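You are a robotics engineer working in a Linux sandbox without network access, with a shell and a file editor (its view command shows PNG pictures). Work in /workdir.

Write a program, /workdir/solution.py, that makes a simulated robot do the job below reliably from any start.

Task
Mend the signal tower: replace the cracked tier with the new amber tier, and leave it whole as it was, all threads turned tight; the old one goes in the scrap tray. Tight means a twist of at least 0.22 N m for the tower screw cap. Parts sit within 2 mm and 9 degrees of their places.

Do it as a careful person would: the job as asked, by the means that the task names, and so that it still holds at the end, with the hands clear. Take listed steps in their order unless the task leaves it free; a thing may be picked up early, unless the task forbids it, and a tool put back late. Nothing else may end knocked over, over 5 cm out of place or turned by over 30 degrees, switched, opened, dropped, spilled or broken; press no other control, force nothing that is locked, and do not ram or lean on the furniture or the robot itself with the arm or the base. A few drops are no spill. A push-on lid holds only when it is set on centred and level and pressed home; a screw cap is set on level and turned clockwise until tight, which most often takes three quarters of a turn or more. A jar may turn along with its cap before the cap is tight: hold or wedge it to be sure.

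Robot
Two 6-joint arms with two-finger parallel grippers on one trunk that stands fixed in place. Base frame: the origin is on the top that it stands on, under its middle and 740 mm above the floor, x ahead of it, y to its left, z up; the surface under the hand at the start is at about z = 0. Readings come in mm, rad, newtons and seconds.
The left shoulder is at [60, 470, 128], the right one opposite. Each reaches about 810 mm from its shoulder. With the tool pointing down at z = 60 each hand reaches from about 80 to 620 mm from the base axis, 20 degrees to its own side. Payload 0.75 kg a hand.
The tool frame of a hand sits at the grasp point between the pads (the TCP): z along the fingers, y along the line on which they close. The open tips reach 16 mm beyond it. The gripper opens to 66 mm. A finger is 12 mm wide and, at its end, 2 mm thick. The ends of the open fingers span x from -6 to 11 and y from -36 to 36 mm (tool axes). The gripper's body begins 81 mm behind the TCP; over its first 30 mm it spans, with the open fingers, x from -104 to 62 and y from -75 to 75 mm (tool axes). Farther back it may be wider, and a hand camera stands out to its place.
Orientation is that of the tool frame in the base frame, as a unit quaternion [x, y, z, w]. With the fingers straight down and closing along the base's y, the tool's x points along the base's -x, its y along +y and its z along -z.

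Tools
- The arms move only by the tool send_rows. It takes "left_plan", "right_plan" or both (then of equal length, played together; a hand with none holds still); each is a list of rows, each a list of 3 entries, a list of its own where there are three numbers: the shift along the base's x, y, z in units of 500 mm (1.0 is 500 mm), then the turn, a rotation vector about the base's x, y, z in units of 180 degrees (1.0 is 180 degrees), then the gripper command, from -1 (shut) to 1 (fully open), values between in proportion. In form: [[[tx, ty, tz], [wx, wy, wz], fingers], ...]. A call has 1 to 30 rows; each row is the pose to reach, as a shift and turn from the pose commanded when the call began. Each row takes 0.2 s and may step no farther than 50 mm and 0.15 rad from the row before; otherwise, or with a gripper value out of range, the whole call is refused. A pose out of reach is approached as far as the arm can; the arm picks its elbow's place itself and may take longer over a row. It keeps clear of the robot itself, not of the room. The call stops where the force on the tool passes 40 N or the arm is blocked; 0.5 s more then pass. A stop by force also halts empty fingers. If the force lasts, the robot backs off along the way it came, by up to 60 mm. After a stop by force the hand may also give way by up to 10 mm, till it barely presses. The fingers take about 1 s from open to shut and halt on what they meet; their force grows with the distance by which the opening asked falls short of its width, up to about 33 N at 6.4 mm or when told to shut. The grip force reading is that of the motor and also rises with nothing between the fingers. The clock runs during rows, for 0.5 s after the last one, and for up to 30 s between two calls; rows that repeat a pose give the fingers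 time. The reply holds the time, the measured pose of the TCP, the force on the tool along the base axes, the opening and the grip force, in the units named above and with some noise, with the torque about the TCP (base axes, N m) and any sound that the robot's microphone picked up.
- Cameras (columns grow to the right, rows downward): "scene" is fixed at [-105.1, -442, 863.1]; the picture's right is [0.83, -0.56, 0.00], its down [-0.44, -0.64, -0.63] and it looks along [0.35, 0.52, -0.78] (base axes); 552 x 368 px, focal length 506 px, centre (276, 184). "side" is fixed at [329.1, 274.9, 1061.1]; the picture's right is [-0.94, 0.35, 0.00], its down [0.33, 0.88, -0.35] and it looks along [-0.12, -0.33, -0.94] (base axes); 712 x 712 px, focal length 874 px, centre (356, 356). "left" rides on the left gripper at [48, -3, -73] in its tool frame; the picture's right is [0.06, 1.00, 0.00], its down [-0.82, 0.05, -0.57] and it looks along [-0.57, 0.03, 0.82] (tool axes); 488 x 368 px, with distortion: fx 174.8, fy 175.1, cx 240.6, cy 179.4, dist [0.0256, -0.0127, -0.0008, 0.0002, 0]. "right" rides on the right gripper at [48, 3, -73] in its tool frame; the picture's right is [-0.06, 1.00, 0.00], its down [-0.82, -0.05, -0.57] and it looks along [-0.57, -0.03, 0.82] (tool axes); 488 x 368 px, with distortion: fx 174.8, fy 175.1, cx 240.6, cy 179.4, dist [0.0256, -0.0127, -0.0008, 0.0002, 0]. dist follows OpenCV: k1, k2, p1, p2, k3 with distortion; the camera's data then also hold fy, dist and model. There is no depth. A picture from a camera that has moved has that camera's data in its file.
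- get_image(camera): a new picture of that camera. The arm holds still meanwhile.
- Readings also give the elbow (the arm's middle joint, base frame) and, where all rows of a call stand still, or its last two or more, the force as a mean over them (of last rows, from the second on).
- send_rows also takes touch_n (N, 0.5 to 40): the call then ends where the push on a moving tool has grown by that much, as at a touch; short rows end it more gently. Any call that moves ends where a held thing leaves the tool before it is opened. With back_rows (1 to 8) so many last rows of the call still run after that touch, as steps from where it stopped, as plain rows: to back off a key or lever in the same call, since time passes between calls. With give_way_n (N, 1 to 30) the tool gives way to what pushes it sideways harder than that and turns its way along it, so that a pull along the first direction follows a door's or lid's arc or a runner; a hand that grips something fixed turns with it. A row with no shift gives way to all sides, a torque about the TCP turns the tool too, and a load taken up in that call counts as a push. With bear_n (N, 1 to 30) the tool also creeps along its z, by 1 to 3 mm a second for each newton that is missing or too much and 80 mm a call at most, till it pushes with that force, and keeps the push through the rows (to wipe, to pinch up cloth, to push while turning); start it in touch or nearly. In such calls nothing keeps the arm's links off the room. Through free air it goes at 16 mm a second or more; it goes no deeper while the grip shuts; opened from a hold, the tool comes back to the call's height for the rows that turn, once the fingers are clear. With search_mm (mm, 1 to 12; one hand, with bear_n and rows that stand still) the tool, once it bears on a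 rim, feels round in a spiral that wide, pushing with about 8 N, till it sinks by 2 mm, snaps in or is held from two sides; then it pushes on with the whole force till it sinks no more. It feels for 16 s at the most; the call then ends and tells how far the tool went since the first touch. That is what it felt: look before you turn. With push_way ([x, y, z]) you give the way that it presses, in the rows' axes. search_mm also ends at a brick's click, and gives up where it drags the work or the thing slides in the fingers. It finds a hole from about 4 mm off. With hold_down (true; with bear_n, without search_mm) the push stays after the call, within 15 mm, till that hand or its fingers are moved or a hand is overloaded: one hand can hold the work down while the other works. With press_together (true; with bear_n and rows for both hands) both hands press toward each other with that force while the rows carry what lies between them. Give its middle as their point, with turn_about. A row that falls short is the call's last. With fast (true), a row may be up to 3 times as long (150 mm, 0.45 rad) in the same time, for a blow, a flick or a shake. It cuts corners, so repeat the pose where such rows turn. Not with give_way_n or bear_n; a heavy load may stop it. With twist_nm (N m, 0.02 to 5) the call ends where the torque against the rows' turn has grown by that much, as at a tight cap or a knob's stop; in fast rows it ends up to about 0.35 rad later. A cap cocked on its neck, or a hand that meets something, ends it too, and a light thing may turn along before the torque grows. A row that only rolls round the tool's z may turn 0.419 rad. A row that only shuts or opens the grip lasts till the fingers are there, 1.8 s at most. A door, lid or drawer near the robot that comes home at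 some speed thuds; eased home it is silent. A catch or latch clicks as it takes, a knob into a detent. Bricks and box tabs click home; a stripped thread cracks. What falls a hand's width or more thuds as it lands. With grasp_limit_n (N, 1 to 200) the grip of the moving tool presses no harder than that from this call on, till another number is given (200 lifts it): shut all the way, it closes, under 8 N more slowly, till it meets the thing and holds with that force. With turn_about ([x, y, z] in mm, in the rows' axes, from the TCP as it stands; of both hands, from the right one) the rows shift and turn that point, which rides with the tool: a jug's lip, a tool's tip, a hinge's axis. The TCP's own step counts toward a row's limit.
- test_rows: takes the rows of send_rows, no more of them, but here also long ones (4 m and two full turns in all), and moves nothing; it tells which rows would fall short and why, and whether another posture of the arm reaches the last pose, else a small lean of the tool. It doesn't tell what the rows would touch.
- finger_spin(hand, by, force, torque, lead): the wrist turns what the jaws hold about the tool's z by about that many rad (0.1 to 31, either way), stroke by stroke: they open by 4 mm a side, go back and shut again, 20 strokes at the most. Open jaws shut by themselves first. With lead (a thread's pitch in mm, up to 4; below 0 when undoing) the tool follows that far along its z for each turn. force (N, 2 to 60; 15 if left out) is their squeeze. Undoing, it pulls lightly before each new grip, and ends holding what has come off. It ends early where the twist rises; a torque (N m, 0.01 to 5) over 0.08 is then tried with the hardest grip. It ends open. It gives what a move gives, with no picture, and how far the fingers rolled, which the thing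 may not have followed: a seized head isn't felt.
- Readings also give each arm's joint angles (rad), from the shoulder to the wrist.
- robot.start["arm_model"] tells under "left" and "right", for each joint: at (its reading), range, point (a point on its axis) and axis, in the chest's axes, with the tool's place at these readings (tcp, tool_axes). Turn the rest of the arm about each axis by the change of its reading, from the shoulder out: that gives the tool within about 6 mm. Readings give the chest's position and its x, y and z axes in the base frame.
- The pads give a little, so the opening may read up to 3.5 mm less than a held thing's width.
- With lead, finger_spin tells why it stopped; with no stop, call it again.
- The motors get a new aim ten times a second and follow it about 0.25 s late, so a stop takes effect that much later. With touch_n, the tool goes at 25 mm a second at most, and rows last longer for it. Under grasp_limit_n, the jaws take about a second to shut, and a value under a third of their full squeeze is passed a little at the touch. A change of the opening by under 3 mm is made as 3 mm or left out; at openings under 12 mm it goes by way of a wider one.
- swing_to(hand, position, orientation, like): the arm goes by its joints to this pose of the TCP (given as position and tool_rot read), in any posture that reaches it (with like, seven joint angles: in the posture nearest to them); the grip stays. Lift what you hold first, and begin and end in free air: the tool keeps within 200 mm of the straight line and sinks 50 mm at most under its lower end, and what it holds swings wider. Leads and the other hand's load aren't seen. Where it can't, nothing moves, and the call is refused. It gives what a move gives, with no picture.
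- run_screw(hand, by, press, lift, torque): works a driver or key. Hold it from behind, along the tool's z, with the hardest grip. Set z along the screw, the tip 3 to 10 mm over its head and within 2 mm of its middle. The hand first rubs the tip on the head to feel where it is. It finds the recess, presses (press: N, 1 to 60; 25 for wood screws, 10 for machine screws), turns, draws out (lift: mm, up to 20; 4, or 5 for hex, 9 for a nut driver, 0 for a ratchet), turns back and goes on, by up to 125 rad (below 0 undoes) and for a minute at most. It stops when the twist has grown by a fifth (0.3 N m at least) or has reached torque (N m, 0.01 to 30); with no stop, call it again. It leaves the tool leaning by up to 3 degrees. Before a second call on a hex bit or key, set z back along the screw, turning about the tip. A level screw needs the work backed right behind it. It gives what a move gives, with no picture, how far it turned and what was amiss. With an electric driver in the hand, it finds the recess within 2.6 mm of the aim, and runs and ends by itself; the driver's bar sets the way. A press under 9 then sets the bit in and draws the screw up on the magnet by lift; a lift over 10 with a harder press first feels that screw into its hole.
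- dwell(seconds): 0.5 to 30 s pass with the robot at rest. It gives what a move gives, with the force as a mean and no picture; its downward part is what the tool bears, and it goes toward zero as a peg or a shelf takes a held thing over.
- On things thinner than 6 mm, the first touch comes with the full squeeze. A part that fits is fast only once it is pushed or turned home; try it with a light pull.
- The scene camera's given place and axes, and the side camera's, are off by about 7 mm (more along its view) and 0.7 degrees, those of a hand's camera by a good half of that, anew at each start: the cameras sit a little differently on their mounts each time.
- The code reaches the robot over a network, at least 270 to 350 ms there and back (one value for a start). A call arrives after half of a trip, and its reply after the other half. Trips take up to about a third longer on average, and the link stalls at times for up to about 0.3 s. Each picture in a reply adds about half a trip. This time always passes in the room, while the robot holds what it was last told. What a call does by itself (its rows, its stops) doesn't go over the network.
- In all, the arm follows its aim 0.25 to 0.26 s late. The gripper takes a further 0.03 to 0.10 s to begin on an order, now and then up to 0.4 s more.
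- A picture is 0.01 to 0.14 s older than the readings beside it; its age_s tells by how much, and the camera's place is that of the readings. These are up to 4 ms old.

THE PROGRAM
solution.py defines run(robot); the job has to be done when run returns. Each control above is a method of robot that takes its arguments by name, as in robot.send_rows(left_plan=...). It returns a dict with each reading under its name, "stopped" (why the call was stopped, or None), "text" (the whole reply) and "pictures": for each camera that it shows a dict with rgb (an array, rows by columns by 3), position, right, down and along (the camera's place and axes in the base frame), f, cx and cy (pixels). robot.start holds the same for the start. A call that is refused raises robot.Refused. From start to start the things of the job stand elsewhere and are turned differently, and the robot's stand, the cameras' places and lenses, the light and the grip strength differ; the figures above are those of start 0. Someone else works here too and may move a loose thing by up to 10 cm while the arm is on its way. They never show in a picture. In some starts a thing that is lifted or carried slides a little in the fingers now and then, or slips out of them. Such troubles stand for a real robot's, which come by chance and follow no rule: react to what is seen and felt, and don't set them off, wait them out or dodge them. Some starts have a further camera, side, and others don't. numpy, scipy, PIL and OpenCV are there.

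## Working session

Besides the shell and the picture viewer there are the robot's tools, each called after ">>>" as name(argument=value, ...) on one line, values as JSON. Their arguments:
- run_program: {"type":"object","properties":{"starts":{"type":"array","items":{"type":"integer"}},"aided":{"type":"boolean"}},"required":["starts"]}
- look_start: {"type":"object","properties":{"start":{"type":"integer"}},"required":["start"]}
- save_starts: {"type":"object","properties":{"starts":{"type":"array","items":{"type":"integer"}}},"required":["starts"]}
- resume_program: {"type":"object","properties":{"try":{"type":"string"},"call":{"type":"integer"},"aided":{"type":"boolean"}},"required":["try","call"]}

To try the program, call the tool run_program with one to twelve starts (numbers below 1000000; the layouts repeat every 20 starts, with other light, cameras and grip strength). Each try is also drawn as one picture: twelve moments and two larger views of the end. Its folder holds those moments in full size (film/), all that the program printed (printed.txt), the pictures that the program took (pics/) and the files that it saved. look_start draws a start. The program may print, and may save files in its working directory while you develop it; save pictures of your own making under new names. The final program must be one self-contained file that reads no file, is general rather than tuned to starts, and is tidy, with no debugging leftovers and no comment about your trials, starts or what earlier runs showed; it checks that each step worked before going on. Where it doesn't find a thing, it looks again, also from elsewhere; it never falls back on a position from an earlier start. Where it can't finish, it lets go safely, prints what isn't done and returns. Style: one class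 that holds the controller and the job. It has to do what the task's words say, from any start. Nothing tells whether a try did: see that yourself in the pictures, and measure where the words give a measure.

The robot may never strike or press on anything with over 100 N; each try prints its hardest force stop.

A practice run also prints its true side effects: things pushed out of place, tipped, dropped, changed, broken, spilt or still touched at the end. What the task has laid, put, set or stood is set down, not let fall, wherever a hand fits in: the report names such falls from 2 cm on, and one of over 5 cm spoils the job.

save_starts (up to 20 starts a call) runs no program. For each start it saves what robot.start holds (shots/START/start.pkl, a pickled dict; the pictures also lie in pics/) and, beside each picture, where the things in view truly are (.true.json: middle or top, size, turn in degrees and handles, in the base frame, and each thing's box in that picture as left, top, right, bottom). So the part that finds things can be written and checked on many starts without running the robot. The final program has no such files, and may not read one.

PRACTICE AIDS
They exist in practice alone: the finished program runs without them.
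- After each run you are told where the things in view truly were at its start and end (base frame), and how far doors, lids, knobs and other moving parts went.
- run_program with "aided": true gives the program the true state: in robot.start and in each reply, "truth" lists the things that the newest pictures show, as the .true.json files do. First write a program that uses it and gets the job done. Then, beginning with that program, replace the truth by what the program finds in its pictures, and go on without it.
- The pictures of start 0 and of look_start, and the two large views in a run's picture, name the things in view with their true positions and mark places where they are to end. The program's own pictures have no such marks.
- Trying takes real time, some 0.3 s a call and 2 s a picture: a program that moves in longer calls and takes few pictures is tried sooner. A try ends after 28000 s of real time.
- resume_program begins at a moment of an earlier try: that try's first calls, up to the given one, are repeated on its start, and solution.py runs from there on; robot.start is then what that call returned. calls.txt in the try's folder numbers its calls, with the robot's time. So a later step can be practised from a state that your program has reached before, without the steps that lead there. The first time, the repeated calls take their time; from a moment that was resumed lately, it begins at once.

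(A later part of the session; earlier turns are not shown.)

```bash
cd /workdir && cat dev/src/f_plan.py
```

```text
    # ------------------------------------------------------------------ surveying the table

    def set_up(self):
        """Find the tower, and calibrate both arms on it."""
        for arm in self.arms.values():
            self.park(arm)
        self.tower = self.find_tower([self.look(camera) for camera in [*self.fixed_cameras, *HANDS]])
        if self.tower is None:
            self.tower = self.find_tower(self.look_around())
        if self.tower is None:
            raise RuntimeError("the tower is not to be seen")
        for arm in self.arms.values():
            self.park(arm)
            self.sight_tower(self.look(arm.name), 70)
        for arm in self.arms.values():
            for slant, height in ((-40, 300), (40, 270), (0, 290), (-70, 290), (70, 290)):
                if len(arm.sightings) < 3 or arm.mount_quality < 0.95:
                    yaw = bearing(self.tower[:3, 3] - arm.shoulder) + arm.side * slant * DEG
                    self.travel(arm, pointing_down(self.tower[:3, 3] + circle(-100, height, yaw), yaw))
                    self.sight_tower(self.look(arm.name), 25 if arm.sightings else 50)
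            if len(arm.sightings) < 2 or arm.mount_quality < 0.85:
                raise RuntimeError(f"the {arm.name} camera cannot make out the tower and the fingers")

    def look_around(self):
        """Views of the table from further places."""
        views = []
        for arm in self.arms.values():
            for x, y, yaw in ((330, 220, 140), (260, 100, 180), (150, 260, 30), (230, 330, -120)):
                self.travel(arm, pointing_down((x, arm.side * y, 330), -arm.side * yaw * DEG, 8 * DEG))
                views.append(self.look(arm.name))
        return views

    def survey(self, thorough=False):
        """With the hands aside, look with every camera; map the bare table and find the tray."""
        views = self.look_around() if thorough else []
        for arm in self.arms.values():
            if not arm.parked:
                self.park(arm)
        for camera in HANDS:
            views.append(self.look(camera))
            self.sight_tower(views[-1], 15)
        for camera, pose in self.fixed_cameras.items():
            view = self.look(camera)
            if pose is not None or self.sight_tower(view, 35):
                views.append(view)
        self.bare = np.any([self.bare_table(view) for view in views], axis=0)
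        self.views = views
        tray = self.find_tray(views)
        if tray is not None:
            self.tray = tray
        elif self.tray is None and thorough:
            raise RuntimeError("the scrap tray is not to be seen")
        elif self.tray is None:
            self.survey(thorough=True)

    def shows_on_rod(self, name):
        seat = self.seat(name)
        points = circle(12, seat + 8, YAWS[::4]) if name == "cap" else self.band(seat + 2)
        scores = [self.match(view, [(points, COLOUR[name], True)], self.tower[:3, 3]) for view in self.views]
        return np.sort(scores)[-2:].mean() > 0.4

    def search_table(self, name):
        """The likeliest place of a loose part in the survey's views, and its score.

        A part that plainly stands somewhere is not looked for in other postures.
        """
        bare, beyond = np.float32(self.bare), self.beyond_tray(GRID)
        odds = 1 - cv2.blur(bare, (7, 7))
        odds *= (self.distances(self.tower[:3, 3]) > 2 * RADIUS - 10) & (np.abs(beyond) > 12)
        if name != "cracked":
            odds *= np.where(beyond < 0, 0.5, 1)
        if name == "cap":
            odds *= ramp(cv2.blur(bare, (33, 33)), 0.15, 0.5) * (self.distances(np.zeros(3)) > 65)
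        for other, pose in self.poses.items():
            if other != name and other not in self.stack:
                alike = COLOUR[other] == COLOUR[name]
                odds *= np.where(self.distances(rest_of(other, pose)[0]) > 35, 1, 0 if alike else 0.5)
        for place in self.false_leads:
            odds *= 1 - 0.7 * (self.distances(place) < 25)
        if name in self.poses:
            odds *= 1 - 0.4 * ramp(self.distances(self.poses[name][:3, 3]), 20, 250)
        found = [self.peak(weight * odds * self.agreed_scores([self.match(view, pattern, GRID) for view in self.views]))
                 for weight, pattern in self.part_patterns(name)]
        return found[0] if found[0][1] > 0.33 else max(found, key=lambda item: item[1])

    def locate(self, name):
        """Tell whether a part is on the tower, in the tray or on the table, and note its pose."""
        for thorough in (False, True):
            if thorough or not self.views:
                self.survey(thorough)
            below = self.stack[:LEVEL[name]]
            vacant = len(below) == LEVEL[name] and self.stack[len(below):] in ([], [name])
            if vacant and self.shows_on_rod(name):
                self.stack, self.poses[name] = below + [name], self.seat_pose(name)
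                return "tower"
            if vacant:
                self.stack = below
            place, score = self.search_table(name)
            if score > (0.12 if thorough else 0.2):
                in_tray = self.beyond_tray(place) < 0
                _, yaw, tip = rest_of(name, self.poses.get(name, np.eye(4)))
                self.poses[name] = resting(name, place + in_tray * TRAY_FLOOR * UP, yaw, tip)
                return "tray" if in_tray else "table"
        raise RuntimeError(f"the {name} part is not to be seen")

    def seat_pose(self, name):
        return self.tower @ frame(self.seat(name) * UP)

    # ------------------------------------------------------------------ planning

    @staticmethod
    def signed_distance(taken):
        outside, inside = (cv2.distanceTransform(np.uint8(cells), cv2.DIST_L2, 5) for cells in (~taken, taken))
        return CELL * np.minimum(outside - inside, 100)

    def map_room(self, name):
        """For each cell, the distance to the low things, to the tall ones and to anything at all.

        A wide patch that is not bare is taken for a slope that rises away from the robot, as the
        leaflet does, and is mapped for every 10 mm of height.
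        """
        def wider_than(width, cells):
            disc = cv2.getStructuringElement(cv2.MORPH_ELLIPSE, (width // CELL | 1,) * 2)
            return cv2.morphologyEx(np.uint8(cells), cv2.MORPH_OPEN, disc) > 0

        labels = cv2.connectedComponents(np.uint8(~wider_than(20, ~self.bare)), connectivity=4)[1]
        taken = labels != 1 + np.argmax(np.bincount(labels.ravel(), minlength=2)[1:])
        known = ((self.beyond_tray(GRID) < 25) | (self.distances(self.tower[:3, 3]) < 80)
                 | (self.distances(rest_of(name, self.poses[name])[0]) < 55) | (self.distances(np.zeros(3)) < 70))
        low = wider_than(28, taken & ~known)
        wide, tall = np.uint8(wider_than(100, low) | wider_than(180, ~wider_than(100, ~low))), []
        for z in range(0, 280, 10):
            shifted = [cv2.warpAffine(wide, np.array([[1, 0, dy], [0, 1, dx]]), wide.shape[::-1])
                       for dx, dy, _ in circle(0.7 * z / CELL, 0, [-0.35, 0, 0.35])]
            tall.append(self.signed_distance(np.any(shifted, axis=0) & (wide > 0)))
        return SimpleNamespace(low=self.signed_distance(low), tall=np.array(tall),
                               free=self.signed_distance(taken | known))

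    def clearance(self, room, tools, at_tower):
        """The least distance between the hand, at each tool pose, and what stands around."""
        points = HAND_POINTS @ np.swapaxes(tools[..., :3, :3], -1, -2) + tools[..., None, :3, 3]
        x, y, z = np.moveaxis(points, -1, 0)
        cells = np.clip(np.round((points - GRID[0, 0])[..., :2] / CELL).astype(int), 0, np.array(GRID.shape[:2]) - 1)
        cells = cells[..., 0], cells[..., 1]
        layers = np.clip(z // 10, 0, len(room.tall) - 1).astype(int)
        gaps = [np.maximum(room.low[cells] + 12, z - 50), room.tall[(layers, *cells)] + 12,
                np.maximum(np.abs(self.beyond_tray(points)), z - TRAY[2]),
                np.maximum(np.hypot(x, y) - 48, z - 100), np.hypot(x + 0.3 * np.maximum(z - 90, 0), y) - 30]
        gaps += [np.hypot(x - arm.shoulder[0], y - arm.shoulder[1]) - 75 for arm in self.arms.values()]
        gaps.append(np.where((z < 8) & (HAND_POINTS[:, 2] < -20), 0, np.inf))
        if not at_tower:
            off_axis = np.hypot(x - self.tower[0, 3], y - self.tower[1, 3])
            gaps += [np.maximum(off_axis - RADIUS, z - self.stack_top()), np.maximum(off_axis - 4, z - ROD_TOP)]
        return np.min(gaps, axis=(0, -1))

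    @staticmethod
    def viewpoints(tools):
        """For grasps, the poses above and a little behind them from which the part is measured."""
        poses = tools.copy()
        poses[..., :3, 3] += 58 * UP + 25 * np.cross(UP, unit(tools[..., :3, 1] * [1, 1, 0]))
        return poses

    def effort(self, arm, room, name, tools, at_tower):
        """How awkward it is for an arm to take or leave a part at each tool pose; infinite if impossible."""
        lifted = tools.copy()
        lifted[..., 2, 3] += ROD_TOP + 6 - self.seat(name) if at_tower else 15
        stretch, heading = self.stretch(arm, lifted), np.abs(self.heading(arm, tools))
        lean = np.arccos(np.clip(-tools[..., 2, 2], -1, 1))
        limit = MAX_STRETCH if at_tower else EASY_STRETCH
        possible = ((0.3 < stretch) & (stretch < limit) & (heading < MAX_HEADING) & (lean < 50 * DEG)
                    & (self.bend(arm, tools) > 25 * DEG) & (self.bend(arm, lifted) < MAX_BEND - 4 * DEG)
                    & (arm.side * tools[..., 1, 3] > -140))
        slowness = 0
        if at_tower and name == "cap":
            needed, sweep = self.cap_style(arm)
            possible &= (np.abs(lean - needed) < DEG) & (heading < sweep)
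            slowness = MAX_HEADING / sweep
        room_left = np.zeros(possible.shape)
        room_left[possible] = np.minimum(self.clearance(room, tools[possible], at_tower),
                                         self.clearance(room, self.viewpoints(tools[possible]), at_tower))
        cost = (6 * ramp(stretch, 0.93, 0.99) ** 2 + 3 * ramp(-stretch, -0.5, -0.3)
                + 12 * ramp(-room_left, -32, -5) ** 2 + ramp(heading, 60 * DEG, MAX_HEADING) ** 2
                + (lean / (26 * DEG)) ** 2 + slowness)
        for failed in self.failed_grasps:
            cost += 2 * np.all(np.abs(tools - failed)[..., :3, :] < (0.3, 0.3, 0.3, 25), axis=(-1, -2))
        return np.where(room_left > 5, cost, np.inf)

    def efforts(self, room, name, tools, at_tower=False):
        return np.array([self.effort(arm, room, name, tools, at_tower) for arm in self.arms.values()])

    def spots(self, room):
        """Free places on the table to stand a part on, as frames in all yaws, with what speaks against each."""
        places, free = GRID[::5, ::5].reshape(-1, 3), room.free[::5, ::5].ravel()
        away = np.linalg.norm(places - self.tower[:3, 3], axis=1)
        cost = 4 * ramp(-free, -90, -45) ** 2 + (away / 200) ** 2 + 2 * ramp(-places[:, 0], -100, 0)
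        best = np.argsort(np.where(free > 42, cost, np.inf))[:min(160, np.sum(free > 42))]
        if not len(best):
            raise RuntimeError("there is no free place on the table")
        return np.array([[upright(place, yaw) for yaw in YAWS] for place in places[best]]), cost[best, None]

    @staticmethod
    def grasps(name):
        """Grasps from above in a standing part's own frame, for all yaws and leans."""
        leans = LEANS[:2] if name == "cap" else LEANS
        return np.array([[pointing_down(GRASP_HEIGHT[name] * UP, yaw, lean) for lean in leans] for yaw in YAWS])

    @staticmethod
    def slanted_grasps(name, tip):
        """Grasps with the fingertips, in the own frame of a tipped part, that close along its y axis."""
        grasps = []
        for facing, slant in itertools.product((0, np.pi), SLANTS):
            axes = turn([0, -tip * np.pi / 2, 0]) @ pointing_down((0, 0, 0), facing, slant)[:3, :3]
            contact = (HEIGHT[name] / 2 - 5 * np.sign(round(axes[2, 2], 3))) * UP
            grasps.append(frame(contact - axes @ (3, 0, 11), axes))
        return np.array(grasps)

    @staticmethod
    def cheapest(costs):
        return np.unravel_index(np.argmin(costs), costs.shape)

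    def plan(self, name, target):
        """The next leg of a part's way: the arm, its grasp and the part's goal.

        A part that one grasp cannot bring to its target is first stood on the table, turned as suits.
        """
        room, source, grasps = self.map_room(name), self.poses[name], self.grasps(name)
        spots, drawbacks = self.spots(room)
        stops = self.efforts(room, name, spots[:, :1, None] @ grasps)
        takes = self.efforts(room, name, source @ grasps, name in self.stack)
        if name not in self.stack and (rest_of(name, source)[2] or not np.isfinite(takes.min())):
            return self.plan_rescue(name, room, stops.min((0, 2, 3))[:, None])
        end = moved(self.tray, TRAY_FLOOR * UP) if target == "tray" else self.seat_pose(name)
        leaves = self.efforts(room, name, end @ grasps, target != "tray")
        any_yaw, best_yaws = name == "cap" or target == "tray", np.argmin(leaves, 1)
        if any_yaw:
            leaves = leaves.min(1, keepdims=True)
        stops = np.stack([np.roll(stops, -steps, 2) for steps in range(len(YAWS))]).transpose(2, 0, 1, 3, 4)
        detours = (stops + takes).min((2, 3, 4)) + (stops + leaves).min((2, 3, 4)) + drawbacks
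        if target != "table" and (takes + leaves).min() < detours.min() + 5:
            side, yaw, lean = self.cheapest(takes + leaves)
            goal = moved(end, 0, any_yaw * (YAWS[best_yaws[side, lean]] - YAWS[yaw]) * UP)
        elif np.isfinite(detours.min()):
            spot = self.cheapest(detours)
            side, yaw, lean = self.cheapest(stops[spot] + takes)
            goal, target = spots[spot], "table"
        else:
            raise RuntimeError(f"no arm can bring the {name} part where it belongs")
        return SimpleNamespace(arm=self.arms[HANDS[side]], grasp=grasps[yaw, lean], goal=goal, target=target, rest=None)

    def plan_rescue(self, name, room, standing):
        """A leg for a part that fell over or stands in a bad place; standing is the effort at each spot.

        Taken with the fingers slanted one way and left with them slanted the other, it turns by a quarter.
        """
        source, (spots, drawbacks) = self.poses[name], self.spots(room)
        place, yaw, tip = rest_of(name, source)
        rests = [resting(name, np.zeros(3), 0, tipped) for tipped in range(3)]

        def efforts(frames, tipped, grasps):
            return self.efforts(room, name, frames @ rests[tipped] @ grasps[:, None, None])

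        onward = [standing + drawbacks]
        for tipped in range(1, tip + 1):
            grasps = self.slanted_grasps(name, tipped)
            leaves = (efforts(spots, tipped - 1, grasps) + onward[-1]).min((2, 3), keepdims=True)
            onward.append((efforts(spots, tipped, grasps) + leaves).min((0, 1)) + drawbacks + 5)
        grasps, tips = self.slanted_grasps(name, tip), [max(tip - 1, 0), tip]
        starts = np.array([[upright(place, yaw + turned) for turned in ([0] if tip == 1 else YAWS)]])
        takes = efforts(starts, tip, grasps)[:, :, 0]
        leaves = np.array([efforts(spots, tipped, grasps) + onward[tipped] for tipped in tips])
        costs = leaves + takes.min(-1)[..., None, None]
        if not np.isfinite(costs.min()):
            raise RuntimeError(f"no arm can take the {name} part where it has come to rest")
        kind, side, grasp, spot, turned = self.cheapest(costs)
        spin = np.linalg.inv(starts[0, np.argmin(takes[side, grasp])] @ rests[tip]) @ source
        rest = rests[tips[kind]] @ spin
        return SimpleNamespace(arm=self.arms[HANDS[side]], grasp=np.linalg.inv(spin) @ grasps[grasp],
                               goal=spots[spot, turned] @ rest, target="table", rest=rest)

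    def handy_spot(self, arm):
        """A pose on the table where the arm can leave the part that it holds."""
        room = self.map_room(arm.held)
        spots, drawbacks = self.spots(room)
        goals = spots if arm.rest is None else spots @ arm.rest
        costs = self.effort(arm, room, arm.held, self.holding(arm, goals), False) + drawbacks
        if not np.isfinite(costs.min()):
            raise RuntimeError(f"there is no place in reach for the {arm.held} part")
        return goals[self.cheapest(costs)]
```

```bash
cd /workdir && cat dev/src/g_job.py
```

```text
    # ------------------------------------------------------------------ taking and leaving parts

    def inspect(self, arm, name, grasp):
        """Measure a part from close by, and note its pose."""
        self.travel_near(arm, self.viewpoints(self.poses[name] @ grasp))
        view = self.look(arm.name)
        if name in self.stack:
            self.sight_tower(view, 10)
            fit = self.register(view, self.part_outline(name), self.seat_pose(name),
                                [1, 1, 5, 0.4 * DEG, 0.4 * DEG, 1e-4], np.arange(-3, 14)[:, None] * UP)
        else:
            fit = self.fit_loose(view, name)
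        place, yaw, tip = rest_of(name, fit.pose)
        key = 0 if name == "cap" or tip else self.key_yaw(view, fit.pose)
        if fit.quality < 0.5 or key is None or not self.looks_right(view, name, fit.pose):
            self.false_leads.append(rest_of(name, self.poses[name])[0])
            raise RuntimeError(f"the {name} part is not where it was")
        self.poses[name] = resting(name, place, yaw + key, tip)

    def travel_near(self, arm, goal):
        """Go to a pose, directly where the hand is over the same part already."""
        miss = gap(goal, self.tool(arm))
        if np.linalg.norm(miss[:2]) > 45 or np.linalg.norm(miss[3:]) > 20 * DEG:
            return self.travel(arm, goal)
        if miss[2] > 10:
            self.move(arm, at_height(self.tool(arm), goal[2, 3]))
        self.move(arm, goal)

    def close_on(self, arm, name, tool):
        """Home in on a tool pose, shut the fingers and check that the part is between them."""
        for tolerance in (3, 3, 4, 7):
            self.settle(arm, tool)
            if np.linalg.norm(gap(self.within_reach(arm, tool), self.tool(arm))[:3]) < tolerance:
                break
        else:
            raise RuntimeError(f"the fingers did not get round the {name} part")
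        self.grip(arm, -1)
        if not 48 < self.reading(arm, "grip_width") < 57:
            raise RuntimeError(f"the fingers did not close on the {name} part")

    def take(self, arm, name, grasp):
        """Grip a measured part, a little higher if the fingertips touch down, and lift it clear."""
        pose = self.poses[name]
        tool = pose @ grasp
        self.move(arm, moved(tool, (HEIGHT[name] + 30 - GRASP_HEIGHT[name]) * UP))
        self.move(arm, tool, 10)
        if self.push(arm) > 12:
            tool = at_height(tool, self.tool(arm)[2, 3] + 3)
        self.close_on(arm, name, tool)
        arm.grip = np.linalg.inv(self.tool(arm)) @ pose
        if name in self.stack:
            if name == "cap":
                self.unscrew(arm)
            self.stack.remove(name)
        arm.held = name
        self.rise(arm)

    @staticmethod
    def holding(arm, pose):
        """The tool pose that has the held part at pose."""
        return pose @ np.linalg.inv(arm.grip)

    def let_go(self, arm, name):
        self.poses[name] = resting(name, *rest_of(name, self.tool(arm) @ arm.grip))
        arm.held = self.fallen = None
        self.grip(arm, 1)

    def stand(self, arm, goal):
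        """Lower the held part till it rests at goal, and let go."""
        self.travel_near(arm, self.holding(arm, moved(goal, 45 * UP)))
        margin = 10 if self.look(arm.name).grip_seen else 30
        self.move(arm, self.holding(arm, moved(goal, margin * UP)), 10)
        arm.drag = self.push(arm)
        self.feel(arm, self.holding(arm, moved(goal, -9 * UP)))
        self.let_go(arm, arm.held)
        self.rise(arm)

    def look_down(self, arm, goal, radius):
        """Look straight down past the held part. Gives the view and the cells that it shows round goal."""
        place = rest_of(arm.held, goal)[0]
        yaw = bearing(self.holding(arm, goal)[:3, 1]) - np.pi / 2
        self.travel(arm, self.aloft(arm, pointing_down(place + circle(48, TRAVEL_HEIGHT, yaw), yaw)))
        view = self.look(arm.name)
        return view, (self.distances(place) < radius) & (self.sample(view.open, self.project(view, GRID)) > 0.99)

    def put_on_table(self, arm, goal):
        """Stand the held part at goal, or elsewhere if that place turns out not to be bare."""
        for _ in range(4):
            view, site = self.look_down(arm, goal, RADIUS + 12)
            if np.sum(self.bare_table(view) & site) >= 0.6 * site.sum():
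                break
            self.bare &= ~site
            goal = self.handy_spot(arm)
        self.stand(arm, goal)

    def put_in_tray(self, arm, goal):
        """Stand the held part in the tray, after seeing that the tray is still there."""
        for _ in range(3):
            view, site = self.look_down(arm, goal, 55)
            if np.sum(self.sample(self.colour_map(view, "red"), self.project(view, GRID))[site]) >= 0.8 * site.sum():
                return self.stand(arm, goal)
            self.survey()
            goal = frame(self.tray[:3, 3] + TRAY_FLOOR * UP, goal[:3, :3])
        raise RuntimeError("the scrap tray is not where it was")

    def foot(self, arm):
        """The height of the held part's foot."""
        return (self.tool(arm) @ arm.grip)[2, 3]

    def sight_both(self, arm):
        """Measure the held part and the tower in one picture."""
        view = self.look(arm.name)
        if not view.grip_seen:
            raise RuntimeError(f"the {arm.held} part sits badly in the fingers")
        self.sight_tower(view, 10)

    def thread_on_rod(self, arm, goal):
        """Bring the held part's hole over the rod and onto it."""
        def tool_for(foot):
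            return self.holding(arm, frame(self.tower[:3, 3] + foot * UP, goal[:3, :3]))

        self.travel(arm, tool_for(ROD_TOP + 26))
        self.sight_both(arm)
        self.move(arm, tool_for(ROD_TOP + 10), 10)
        arm.drag = self.push(arm)
        self.sight_both(arm)
        self.settle(arm, tool_for(ROD_TOP + 5))
        entered = ROD_TOP - (3 if arm.held == "cap" else 8)
        for search in (False, True):
            if search:
                down = (-self.read_pose(arm)[:3, :3] @ self.tool(arm)[2, :3]).tolist()
                self.send(arm, [arm.command] * 3, bear_n=8, search_mm=5, push_way=down)
            if self.foot(arm) < entered or self.feel(arm, tool_for(ROD_TOP - 12)) > 2:
                self.sight_both(arm)
            if self.foot(arm) < entered:
                return
        raise RuntimeError(f"the {arm.held} part did not find the rod")

    def seat_tier(self, arm, goal):
        """Lower the held tier down the rod, twisting it a little if its slot misses the key below."""
        seat = frame(self.seat_pose(arm.held)[:3, 3], goal[:3, :3])
        for twist in np.array([0, -5, 5, -10, 10]) * DEG:
            self.move(arm, self.holding(arm, moved(seat, 12 * UP, twist * UP)), 6, free=False)
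            arm.drag = np.clip(self.push(arm), arm.drag, arm.drag + 4)
            self.feel(arm, self.holding(arm, moved(seat, -8 * UP, twist * UP)))
            if self.foot(arm) < seat[2, 3] + 4.3:
                return

    def put_on_tower(self, arm, goal):
        """Put the held part on the rod and home, and check that it sits."""
        name = arm.held
        self.thread_on_rod(arm, goal)
        if name == "cap":
            self.screw_on(arm)
        else:
            self.seat_tier(arm, goal)
        self.let_go(arm, name)
        self.stack.append(name)
        self.inspect(arm, name, np.linalg.inv(arm.grip))
        miss = gap(self.poses[name], self.seat_pose(name))
        if abs(miss[2]) > 2.5 or (name != "cap" and abs(miss[5]) > 6 * DEG):
            raise RuntimeError(f"the {name} part does not sit home")

    # ------------------------------------------------------------------ the cap's thread

    def cap_style(self, arm):
        """The hand's lean on the cap, and half the angle of its strokes.

        Far from its shoulder the hand has to lean outward, which leaves it only short strokes.
        """
        tool = self.seat_pose("cap") @ pointing_down(GRASP_HEIGHT["cap"] * UP, 0)
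        return (LEANS[1], 60 * DEG) if self.stretch(arm, tool) > EASY_STRETCH - 0.01 else (0, MAX_HEADING)

    def regrip_cap(self, arm, heading, turns_open):
        """Open, roll to a heading and grip the cap anew, in its middle."""
        self.grip(arm, 1)
        foot = self.seat_pose("cap")[:3, 3] + THREAD_PITCH * np.clip(turns_open, 0, THREAD_TURNS) * UP
        yaw = bearing(foot - arm.shoulder) + heading
        tool = pointing_down(foot + GRASP_HEIGHT["cap"] * UP, yaw, self.cap_style(arm)[0])
        self.close_on(arm, "cap", tool)
        arm.grip = np.linalg.inv(self.tool(arm)) @ upright(foot, bearing((tool @ arm.grip)[:3, 0]))

    def turn_cap(self, arm, angle, **options):
        """Turn the gripped cap anticlockwise along its thread. Tells the turns made and why they ended."""
        start, up = self.heading(arm, self.tool(arm)), self.tool(arm)[2, :3]
        if up[2] < -np.cos(3 * DEG):
            up = -UP
        steps = np.linspace(0, angle, int(abs(angle) / (8 * DEG)) + 2)[1:, None] * up
        stopped = self.send(arm, [arm.command @ frame(THREAD_PITCH * step / (2 * np.pi), turn(step))
                                  for step in steps], **options)
        return (self.heading(arm, self.tool(arm)) - start) / (2 * np.pi), stopped

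    def unscrew(self, arm):
        """Turn the cap anticlockwise, stroke by stroke, till a light pull lifts it off its thread."""
        sweep, turns = self.cap_style(arm)[1], 0
        for _ in range(int(6 * np.pi / sweep) + 2):
            turns += self.turn_cap(arm, sweep - self.heading(arm, self.tool(arm)))[0]
            if turns > THREAD_TURNS - 0.1:
                self.feel(arm, moved(self.tool(arm), 8 * UP))
            if self.foot(arm) > self.seat("cap") + THREAD_PITCH * THREAD_TURNS + 3.5:
                return
            self.regrip_cap(arm, -sweep, turns)
        raise RuntimeError("the cap does not come off")

    def twist(self, arm):
        """The torque about the true vertical that resists a clockwise turn."""
        return self.reading(arm, "wrist_torque") @ self.read_pose(arm)[:3, :3] @ self.tool(arm)[2, :3]

    def screw_on(self, arm):
        """Turn the cap clockwise, stroke by stroke, till it has run down its thread; then tighten it."""
        arm.held, sweep, turns_open, running = None, self.cap_style(arm)[1], THREAD_TURNS, []
        angle = min(120 * DEG, self.heading(arm, self.tool(arm)) + sweep)
        if self.tool(arm)[2, 3] - self.foot(arm) < GRASP_HEIGHT["cap"] - 2.5:
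            angle = 0
        for _ in range(int(6 * np.pi / sweep) + 3):
            turns, stopped = self.turn_cap(arm, -angle, twist_nm=0.15)
            turns_open += turns
            if angle and not stopped:
                running.append(self.twist(arm))
            if turns_open < -1 or (turns_open < 1 and "torque" in (stopped or "")):
                self.regrip_cap(arm, 30 * DEG, turns_open)
                if self.tighten(arm, np.clip(min(running, default=0.07), 0.04, 0.15)):
                    return
            self.regrip_cap(arm, sweep, turns_open)
            angle = 2 * sweep
        raise RuntimeError("the cap does not get tight")

    def tighten(self, arm, friction):
        """Turn on in small steps till the twist, less the wrist's friction, is well above tight."""
        most = 0
        for _ in range(20):
            self.turn_cap(arm, -3 * DEG)
            most = max(most, self.twist(arm) - friction)
            if most > 1.7 * TIGHT:
                break
        return most > 1.15 * TIGHT

    # ------------------------------------------------------------------ the job

    def carry_once(self, name, target):
        """Take a part and make one leg of its way. Tells where it was left."""
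        for _ in range(5):
            plan, before = self.plan(name, target), self.poses[name]
            self.attempt = before @ plan.grasp
            self.inspect(plan.arm, name, plan.grasp)
            change = gap(self.poses[name], before)
            if np.linalg.norm(change[:3]) < 12 and np.linalg.norm(change[3:]) < 10 * DEG:
                break
        else:
            raise RuntimeError(f"the {name} part keeps moving")
        plan.arm.rest = plan.rest
        self.take(plan.arm, name, plan.grasp)
        put = {"table": self.put_on_table, "tray": self.put_in_tray, "tower": self.put_on_tower}[plan.target]
        put(plan.arm, plan.goal)
        return plan.target

    def bring(self, name, target):
        """Bring a part to the table, the tray or the tower, trying again after each mishap.

        One that fell into the tray is taken up again and set down there, if a hand can get at it.
        """
        trouble, self.false_leads, self.failed_grasps = f"the {name} part does not get to the {target}", [], []
        for tries in range(14):
            try:
                arrived = self.locate(name) == target != "tower"
                if arrived and (target == "table" or self.fallen != name):
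                    return
                if arrived and tries > 5:
                    print(f"The {name} part lies in the tray as it fell.")
                    return
                if self.carry_once(name, target) == "tower":
                    return
            except self.mishaps as error:
                print(f"Trying again: {error}.")
                trouble = error
                self.failed_grasps.append(self.attempt)
                self.free_hands()
        raise RuntimeError(trouble)

    def free_hands(self):
        """Set down whatever is held, open the hands and lift them."""
        self.views = []
        for arm in self.arms.values():
            for action in (self.unload, self.unload, self.lower, self.withdraw):
                try:
                    action(arm)
                except self.mishaps as error:
                    print(f"While freeing the {arm.name} hand: {error}.")

    def unload(self, arm):
        if arm.held:
            goal = self.handy_spot(arm)
            self.failed_grasps.append(self.holding(arm, goal))
            self.put_on_table(arm, goal)

    def lower(self, arm):
        """Lower a part that can be brought nowhere else till something bears it."""
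        if arm.held:
            self.feel(arm, at_height(self.tool(arm), 15))

    def withdraw(self, arm):
        """Open the hand and take it aside."""
        if arm.held:
            self.let_go(arm, arm.held)
        elif arm.fingers < 1:
            self.grip(arm, 1)
        if not arm.parked:
            self.park(arm)

    def mend(self):
        """Do the job step by step, and end with the hands clear."""
        steps = [("cap", "table", "unscrew the cap"), ("red", "table", "lift off the red tier"),
                 ("cracked", "tray", "lay the cracked tier in the scrap tray"),
                 ("amber", "tower", "fit the new amber tier"), ("red", "tower", "put the red tier back"),
                 ("cap", "tower", "screw the cap on tight"), ("cracked", "tray", "see the cracked tier in the tray")]
        try:
            self.set_up()
            self.locate("amber")
            while steps:
                self.bring(*steps[0][:2])
                steps.pop(0)
        except self.mishaps as error:
            print(f"Stopped: {error}. Not done: {'; '.join(step[2] for step in steps)}.")
        self.free_hands()
        if not steps:
            print("The tower is mended, its cap is tight and the cracked tier is in the scrap tray.")


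def run(robot):
    TowerMender(robot).mend()
```

```bash
cd /workdir && ls runs/032_start3368 runs/032_start3368/film && ls runs/032_start3368/pics | sed -n 1,200p | tr '\n' ' ' && cat dev/off.py && cat dev/src/a_head.py
```

```text
runs/032_start3368:
calls.txt
film
film.png
pics
printed.txt
solution.py

runs/032_start3368/film:
00_0s.png
01_42s.png
02_64s.png
03_108s.png
04_145s.png
05_213s.png
06_256s.png
07_338s.png
08_385s.png
09_430s.png
10_451s.png
11_467s.png
000_left.json 000_left.png 000_right.json 000_right.png 000_scene.json 000_scene.png 000_side.json 000_side.png 003_scene.json 003_scene.png 004_side.json 004_side.png 005_left.json 005_left.png 006_right.json 006_right.png 010_left.json 010_left.png 013_right.json 013_right.png 016_left.json 016_left.png 018_left.json 018_left.png 023_right.json 023_right.png 026_right.json 026_right.png 030_left.json 030_left.png 031_right.json 031_right.png 032_scene.json 032_scene.png 033_side.json 033_side.png 036_right.json 036_right.png 103_right.json 103_right.png 107_right.json 107_right.png 110_right.json 110_right.png 123_left.json 123_left.png 124_right.json 124_right.png 125_scene.json 125_scene.png 126_side.json 126_side.png 129_right.json 129_right.png 136_right.json 136_right.png 138_right.json 138_right.png 140_right.json 140_right.png 143_right.json 143_right.png 146_right.json 146_right.png 159_left.json 159_left.png 160_right.json 160_right.png 161_scene.json 161_scene.png 162_side.json 162_side.png 165_left.json 165_left.png 172_left.json 172_left.png 174_left.json 174_left.png 176_left.json 176_left.png 180_left.json 180_left.png 193_left.json 193_left.png 194_right.json 194_right.png 195_scene.json 195_scene.png 196_side.json 196_side.png 199_right.json 199_right.png 216_left.json 216_left.png 217_right.json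 217_right.png 218_scene.json 218_scene.png 219_side.json 219_side.png 220_left.json 220_left.png 221_right.json 221_right.png 222_scene.json 222_scene.png 223_side.json 223_side.png 224_left.json 224_left.png 225_right.json 225_right.png 226_scene.json 226_scene.png 227_side.json 227_side.png 228_left.json 228_left.png 229_right.json 229_right.png 230_scene.json 230_scene.png 231_side.json 231_side.png 232_left.json 232_left.png 233_right.json 233_right.png 234_scene.json 234_scene.png 235_side.json 235_side.png 236_left.json 236_left.png 237_right.json 237_right.png 238_scene.json 238_scene.png 239_side.json 239_side.png 240_left.json 240_left.png 241_right.json 241_right.png 242_scene.json 242_scene.png 243_side.json 243_side.png 244_left.json 244_left.png 245_right.json 245_right.png 246_scene.json 246_scene.png 247_side.json 247_side.png 248_left.json 248_left.png 249_right.json 249_right.png 250_scene.json 250_scene.png 251_side.json 251_side.png 252_left.json 252_left.png 253_right.json 253_right.png 254_scene.json 254_scene.png 255_side.json 255_side.png 256_left.json 256_left.png 257_right.json 257_right.png 258_scene.json 258_scene.png 259_side.json 259_side.png 260_left.json 260_left.png 261_right.json 261_right.png 262_scene.json 262_scene.png 263_side.json 263_side.png 264_left.json 264_left.png 265_right.json 265_right.png 266_scene.json 266_scene.png 267_side.json 267_side.png import pickle,sys,glob,types,cv2,numpy as np,importlib
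sys.path.insert(0,'/workdir'); sys.path.insert(0,'/workdir/dev')
np.set_printoptions(precision=2,suppress=True,linewidth=200)
from truth import truth
def load(parts):
    m=types.ModuleType('sol'); exec(compile(''.join(open(f).read() for f in parts),'sol','exec'),m.__dict__); return m
S=load(sorted(f for f in glob.glob('/workdir/dev/src/[a-x]_*.py')))
def collected(st):
    o=pickle.load(open(sorted(glob.glob(f'/workdir/runs/0[12]*_start{st}/log.pkl'))[0],'rb'))
    T=truth(st%20)
    for p in o['pics']:
        for t in p[3]: T[t['name']]=t
    return o,T
def u8(im): return np.clip(im[...,::-1],0,255).astype(np.uint8)
def sheet(ims,cols,out='/workdir/dev/a.png'):
    ims=list(ims)
    while len(ims)%cols: ims.append(ims[0]*0)
    cv2.imwrite(out,np.vstack([np.hstack(ims[r:r+cols]) for r in range(0,len(ims),cols)]))
def drawfit(m,v,pose,outline,size=300,txt=''):
    e=outline(S.carry(np.linalg.inv(pose),v.pose[:3,3])); u=m.project(v,S.carry(pose,e[:,:3]))
    c=(u.min(0)+u.max(0))/2; h=max(np.ptp(u,axis=0))/2+8; k=size/(2*h)
    A=np.array([[k,0,-k*(c[0]-h)],[0,k,-k*(c[1]-h)]]); im=cv2.warpAffine(u8(255*(v.image/255)**.75),A,(size,size),flags=cv2.INTER_CUBIC)
    op=m.sample(v.open,u)
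    for p,o in zip(u,op): cv2.circle(im,tuple(((A@np.r_[p,1])*8).astype(int).tolist()),8,(255,255,0) if o>.99 else (255,0,255),-1,cv2.LINE_AA,3)
    cv2.putText(im,txt,(3,size-6),0,.45,(0,255,255),1,cv2.LINE_AA)
    return im
def surveys():
    C=pickle.load(open('/workdir/dev/survey.pkl','rb'))
    for st,(V,tower,T,c) in C.items():
        m=S.TowerMender(types.SimpleNamespace(start=pickle.load(open(f'/workdir/shots/{st%20}/start.pkl','rb')))); m.tower=tower
        V=[types.SimpleNamespace(**{**vars(v),'image':v.image.astype(np.float32),'open':v.open.astype(np.float32),'maps':{}}) for v in V]
        yield st,m,V,T,tower[:3,3]-c
class Replay:
    class Refused(Exception): pass
    def __init__(s,run):
        s.start,s.rec=pickle.load(open(glob.glob(f'/workdir/runs/{run}*/log.pkl')[0],'rb')); s.i=0; s.truth={}
        if 'NOSIDE = 1' in open(glob.glob(f'/workdir/runs/{run}*/')[0]+'solution.py').read(): s.start['pictures'].pop('side',None)
    def __getattr__(s,k):
        def call(**kw):
            n,_,r=s.rec[s.i]; s.i+=1
            assert n==k,(s.i,n,k)
            for t in r.get('truth') or []: s.truth[t['name']]=t
            return r
        return call
def run_module(run):
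    src=open(glob.glob(f'/workdir/runs/{run}*/')[0]+'solution.py').read().split('# ---- development harness')[0]
    m=types.ModuleType('old'); exec(compile(src,'old','exec'),m.__dict__); return m
NAME={'cap':'tower screw cap','red':'red tier','cracked':'cracked tier','amber':'amber tier','green':'green tier'}
def part_views(run):
    """replay a run with its own program, and cache the views of part fits"""
    import os,copy
    f=glob.glob(f'/workdir/runs/{run}*/')[0]+'parts.pkl'
    if not os.path.exists(f):
        O=run_module(run); R=Replay(run); m=O.TowerMender(R); out=[]; cur={}
        po=O.TowerMender.part_outline; rg=O.TowerMender.register
        def part_outline(s,name,*a): cur['n']=name; return po(s,name,*a)
        def register(s,view,outline,guess,spread,shifts=None,*a):
            r=rg(s,view,outline,guess,spread,shifts,*a); name=cur.pop('n',None)
            if name:
                arm=s.arms[view.camera]; v=copy.copy(view); v.image=view.image.astype(np.float16); v.open=view.open.astype(np.uint8); v.maps={}
                out.append(dict(name=name,view=v,guess=guess,spread=spread,shifts=shifts,pose=r.pose,quality=r.quality,held=arm.held,rod=name in s.stack,tool=s.tool(arm),tower=s.tower,truth=R.truth.get(NAME[name]),call=R.i))
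            return r
        O.TowerMender.part_outline=part_outline; O.TowerMender.register=register
        try: m.mend()
        except (AssertionError,IndexError) as e: print('replay ended',e)
        pickle.dump(out,open(f,'wb'))
    out=pickle.load(open(f,'rb'))
    for o in out: o['view'].image=o['view'].image.astype(np.float32); o['view'].open=o['view'].open.astype(np.float32)
    return out
def blank_mender(): return S.TowerMender(types.SimpleNamespace(start=pickle.load(open('/workdir/shots/0/start.pkl','rb'))))
def tower_views(run):
    import os,copy
    f=glob.glob(f'/workdir/runs/{run}*/')[0]+'towers.pkl'
    if not os.path.exists(f):
        O=run_module(run); R=Replay(run); m=O.TowerMender(R); out=[]; rg=O.TowerMender.register
        def register(s,view,outline,guess,spread,shifts=None,*a):
            r=rg(s,view,outline,guess,spread,shifts,*a)
            if outline.__name__=='tower_outline' and view.camera in S.HANDS:
                arm=s.arms[view.camera]; v=copy.copy(view); v.image=view.image.astype(np.float16); v.open=view.open.astype(np.uint8); v.maps={}
                out.append(dict(view=v,guess=guess,shifts=shifts,pose=r.pose,quality=r.quality,held=arm.held,stack=list(s.stack),tool=s.tool(arm),call=R.i))
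            return r
        O.TowerMender.register=register
        try: m.mend()
        except (AssertionError,IndexError) as e: print('replay ended',e)
        pickle.dump(out,open(f,'wb'))
    out=pickle.load(open(f,'rb'))
    for o in out: o['view'].image=o['view'].image.astype(np.float32); o['view'].open=o['view'].open.astype(np.float32)
    return out
"""Mend the signal tower: swap its cracked tier for the new amber one.

Both arms are first calibrated on the tower. Then one part at a time is found by its colour,
measured from close by, gripped, watched in the fingers, put in its place by touch and checked.

Lengths are in mm and angles in rad. A pose is a 4 x 4 matrix in the base frame.
A part's own frame lies in the middle of its foot, with z up and x toward its key.
Its tip counts quarter turns: 0 where it stands, 1 where it lies and 2 where it is upside down.
"""
import copy
import itertools
from types import SimpleNamespace

import cv2
import numpy as np
from scipy.optimize import least_squares
from scipy.spatial.transform import Rotation

HANDS = ("left", "right")
JOINTS = [0, 1, 3, 4, 5, 6]
UP = np.array([0.0, 0.0, 1.0])
DEG = np.pi / 180

# The kit.
RADIUS = 26.5
CAP_TOP = 24.9
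HOLE = 3.2
PITCH = 40
FIRST_SEAT = 42
ROD_TOP = 177
RECESS = 22.1
KEY_TOP = 45.35
BAND = (9.5, 39.4)
BASE = (9.3, 48)
THREAD_PITCH = 1
THREAD_TURNS = 3
TIGHT = 0.22
PLATE = (48.7, 55.5, 8)
LABEL = (32, 45.5, 26.6)
TRAY = (80, 60, 40)
TRAY_FLOOR = 4
HEIGHT = {"green": 46, "cracked": 46, "amber": 46, "red": 46, "cap": 18}
LEVEL = {"green": 0, "cracked": 1, "amber": 1, "red": 2, "cap": 3}
COLOUR = {"green": "green", "cracked": "amber", "amber": "amber", "red": "red", "cap": "white"}

# The hand and its way of working.
FINGER = np.array([[9.33, 0.03, 16], [-0.93, -0.11, 16], [12.54, 11.16, -4], [-12.48, 3.14, -14]])
HAND_POINTS = np.array([[x, side * y, z] for side in (1, -1) for x, y, z in (
    (-3, 36, 18), (9, 36, 18), (-6, 40, 9), (10, 40, 9), (-9, 43, 0), (11, 43, 0), (-12, 47, -10), (12, 47, -10),
    (-14, 52, -20), (14, 52, -20), (-16, 58, -30), (16, 58, -30), (-18, 66, -40), (18, 66, -40),
    (-20, 75, -50), (20, 75, -50), (-14, 33, -20), (-18, 33, -40), (-22, 33, -60),
    (-30, 77, -81), (0, 77, -81), (30, 77, -81), (-30, 50, -81), (30, 50, -81), (-45, 30, -81), (-65, 30, -81),
    (-90, 35, -81), (-110, 25, -81), (-110, 8, -81), (-110, 25, -100), (-110, 25, -120), (-110, 25, -140),
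    (45, 20, -58), (70, 20, -58), (70, 0, -58), (70, 20, -76), (70, 20, -95),
    (40, 40, -150), (-40, 40, -150), (40, 40, -210), (-40, 40, -210))], float)
GRASP_HEIGHT = {"cracked": 34, "amber": 34, "red": 34, "cap": 23}
YAWS = np.arange(24) * 15 * DEG
LEANS = np.array([0, 12, 24, 36]) * DEG
SLANTS = np.array([-45, -24, 0, 24, 45]) * DEG
TRAVEL_HEIGHT = 238
EASY_STRETCH = 0.96
MAX_STRETCH = 0.989
MAX_HEADING = 150 * DEG
MAX_BEND = 122 * DEG

# Mixes of red, green and blue that rise where an edge is crossed into that colour.
CONTRAST = {
    "red": (1, -1, 0), "amber": (1, 0, -1), "green": (-1, 1, 0), "blue": (0, 0, 1),
    "white": (0.33, 0.33, 0.33), "dark": (-0.5, -0.5, 0), "finger": (-1, -0.3, 0.7),
}
TABLE_COLOUR = np.array([145, 130, 108], np.float32)

# The map of the table.
CELL = 4
GRID = np.stack(np.meshgrid(np.arange(-160, 641, CELL), np.arange(-560, 561, CELL), [0.0],
                            indexing="ij"), -1)[:, :, 0]


def turn(vector):
    """The rotation matrix of a rotation vector."""
    return Rotation.from_rotvec(vector).as_matrix()


def frame(position=(0, 0, 0), rotation=np.eye(3)):
    pose = np.eye(4)
    pose[:3, :3], pose[:3, 3] = rotation, position
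    return pose


def upright(position, yaw):
    return frame(position, turn(yaw * UP))


def pointing_down(position, yaw, lean=0.0):
    """A tool pose whose camera looks toward yaw and whose fingers lean that way."""
    return frame(position, turn(yaw * UP) @ turn([0, np.pi - lean, 0]))


def resting(name, place, yaw, tip=0):
    """The pose of a part that rests with its middle over place, tipped toward yaw."""
    rotation = turn(yaw * UP) @ turn([0, tip * np.pi / 2, 0])
    height = RADIUS if tip == 1 else HEIGHT[name] / 2
    return frame(place + height * UP - HEIGHT[name] / 2 * rotation[:, 2], rotation)


def rest_of(name, pose):
    """The place, yaw and tip of a part that rests at pose, or nearly so."""
    tip = round(np.arccos(np.clip(pose[2, 2], -1, 1)) / (np.pi / 2))
    height = RADIUS if tip == 1 else HEIGHT[name] / 2
    yaw = bearing(pose[:3, 2]) if tip == 1 else bearing(pose[:3, 1]) - np.pi / 2
    return carry(pose, HEIGHT[name] / 2 * UP) - height * UP, yaw, tip


def moved(pose, shift, rotation=(0, 0, 0)):
    """The pose shifted, and turned about its own origin, along the base axes."""
    return frame(pose[:3, 3] + shift, turn(rotation) @ pose[:3, :3])


def at_height(pose, z):
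    return moved(pose, (z - pose[2, 3]) * UP)


def gap(goal, pose):
    """The shift and the rotation vector that take pose to goal."""
    rotation = Rotation.from_matrix(goal[:3, :3] @ pose[:3, :3].T).as_rotvec()
    return np.r_[goal[:3, 3] - pose[:3, 3], rotation]


def carry(pose, points):
    return points @ pose[:3, :3].T + pose[:3, 3]


def unit(vectors):
    return vectors / (np.linalg.norm(vectors, axis=-1, keepdims=True) + 1e-12)


def swing(a, b):
    """The shortest rotation vector from direction a to direction b."""
    axis = np.cross(unit(a), unit(b))
    return unit(axis) * np.arctan2(np.linalg.norm(axis), unit(a) @ unit(b))


def bearing(vectors):
    return np.arctan2(vectors[..., 1], vectors[..., 0])


def circle(radius, z, angles):
    angles = np.asarray(angles, float)
    return np.stack([radius * np.cos(angles), radius * np.sin(angles), z + 0 * angles], -1)


def ramp(values, low, high):
    return np.clip((values - low) / (high - low), 0, 1)


def arc_edge(radius, z, angles, outward, upward, contrast):
    """Edge points, a row each: place, tangent, the way into the colour and its contrast mix."""
    radial = circle(1, 0, angles)
    return np.c_[circle(radius, z, angles), np.cross(UP, radial), outward * radial + upward * UP,
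                 np.tile(CONTRAST[contrast], (len(radial), 1))]


def line_edge(a, b, inward, count, contrast):
    a, b = np.array(a, float), np.array(b, float)
    share = (np.arange(count)[:, None] + 0.5) / count
    return np.c_[a + share * (b - a), np.tile(np.r_[unit(b - a), inward, CONTRAST[contrast]], (count, 1))]


class TowerMender:
    """The controller of both arms, their eyes and the job."""

    def __init__(self, robot):
        self.robot = robot
        self.mishaps = (RuntimeError, np.linalg.LinAlgError, robot.Refused)
        self.state = robot.start
        self.arms = {name: self.make_arm(name) for name in HANDS}
        self.fixed_cameras = {name: None for name in robot.start["pictures"] if name not in HANDS}
        self.gains = {}
        self.tower = None
        self.stack = ["green", "cracked", "red", "cap"]
        self.tray = None
        self.poses = {}
        self.views = []
        self.bare = None
        self.fallen = None
        self.false_leads = []
        self.attempt = np.eye(4)
        self.failed_grasps = []
```

```bash
cd /workdir && python3 -c "
import cv2,numpy as np
d='runs/032_start3368/pics/'
ims=[cv2.resize(cv2.imread(d+n+'.png'),(732,552)) for n in ['165_left','172_left','176_left','180_left','216_left','217_right']]
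cv2.imwrite('dev/a.png',np.vstack([np.hstack(ims[:2]),np.hstack(ims[2:4]),np.hstack(ims[4:])]))
a=cv2.imread(d+'219_side.png'); b=cv2.imread(d+'218_scene.png')
cv2.imwrite('dev/b.png',np.hstack([a,cv2.resize(b,(1068,712))]))
"
```

```text
(no output)
```

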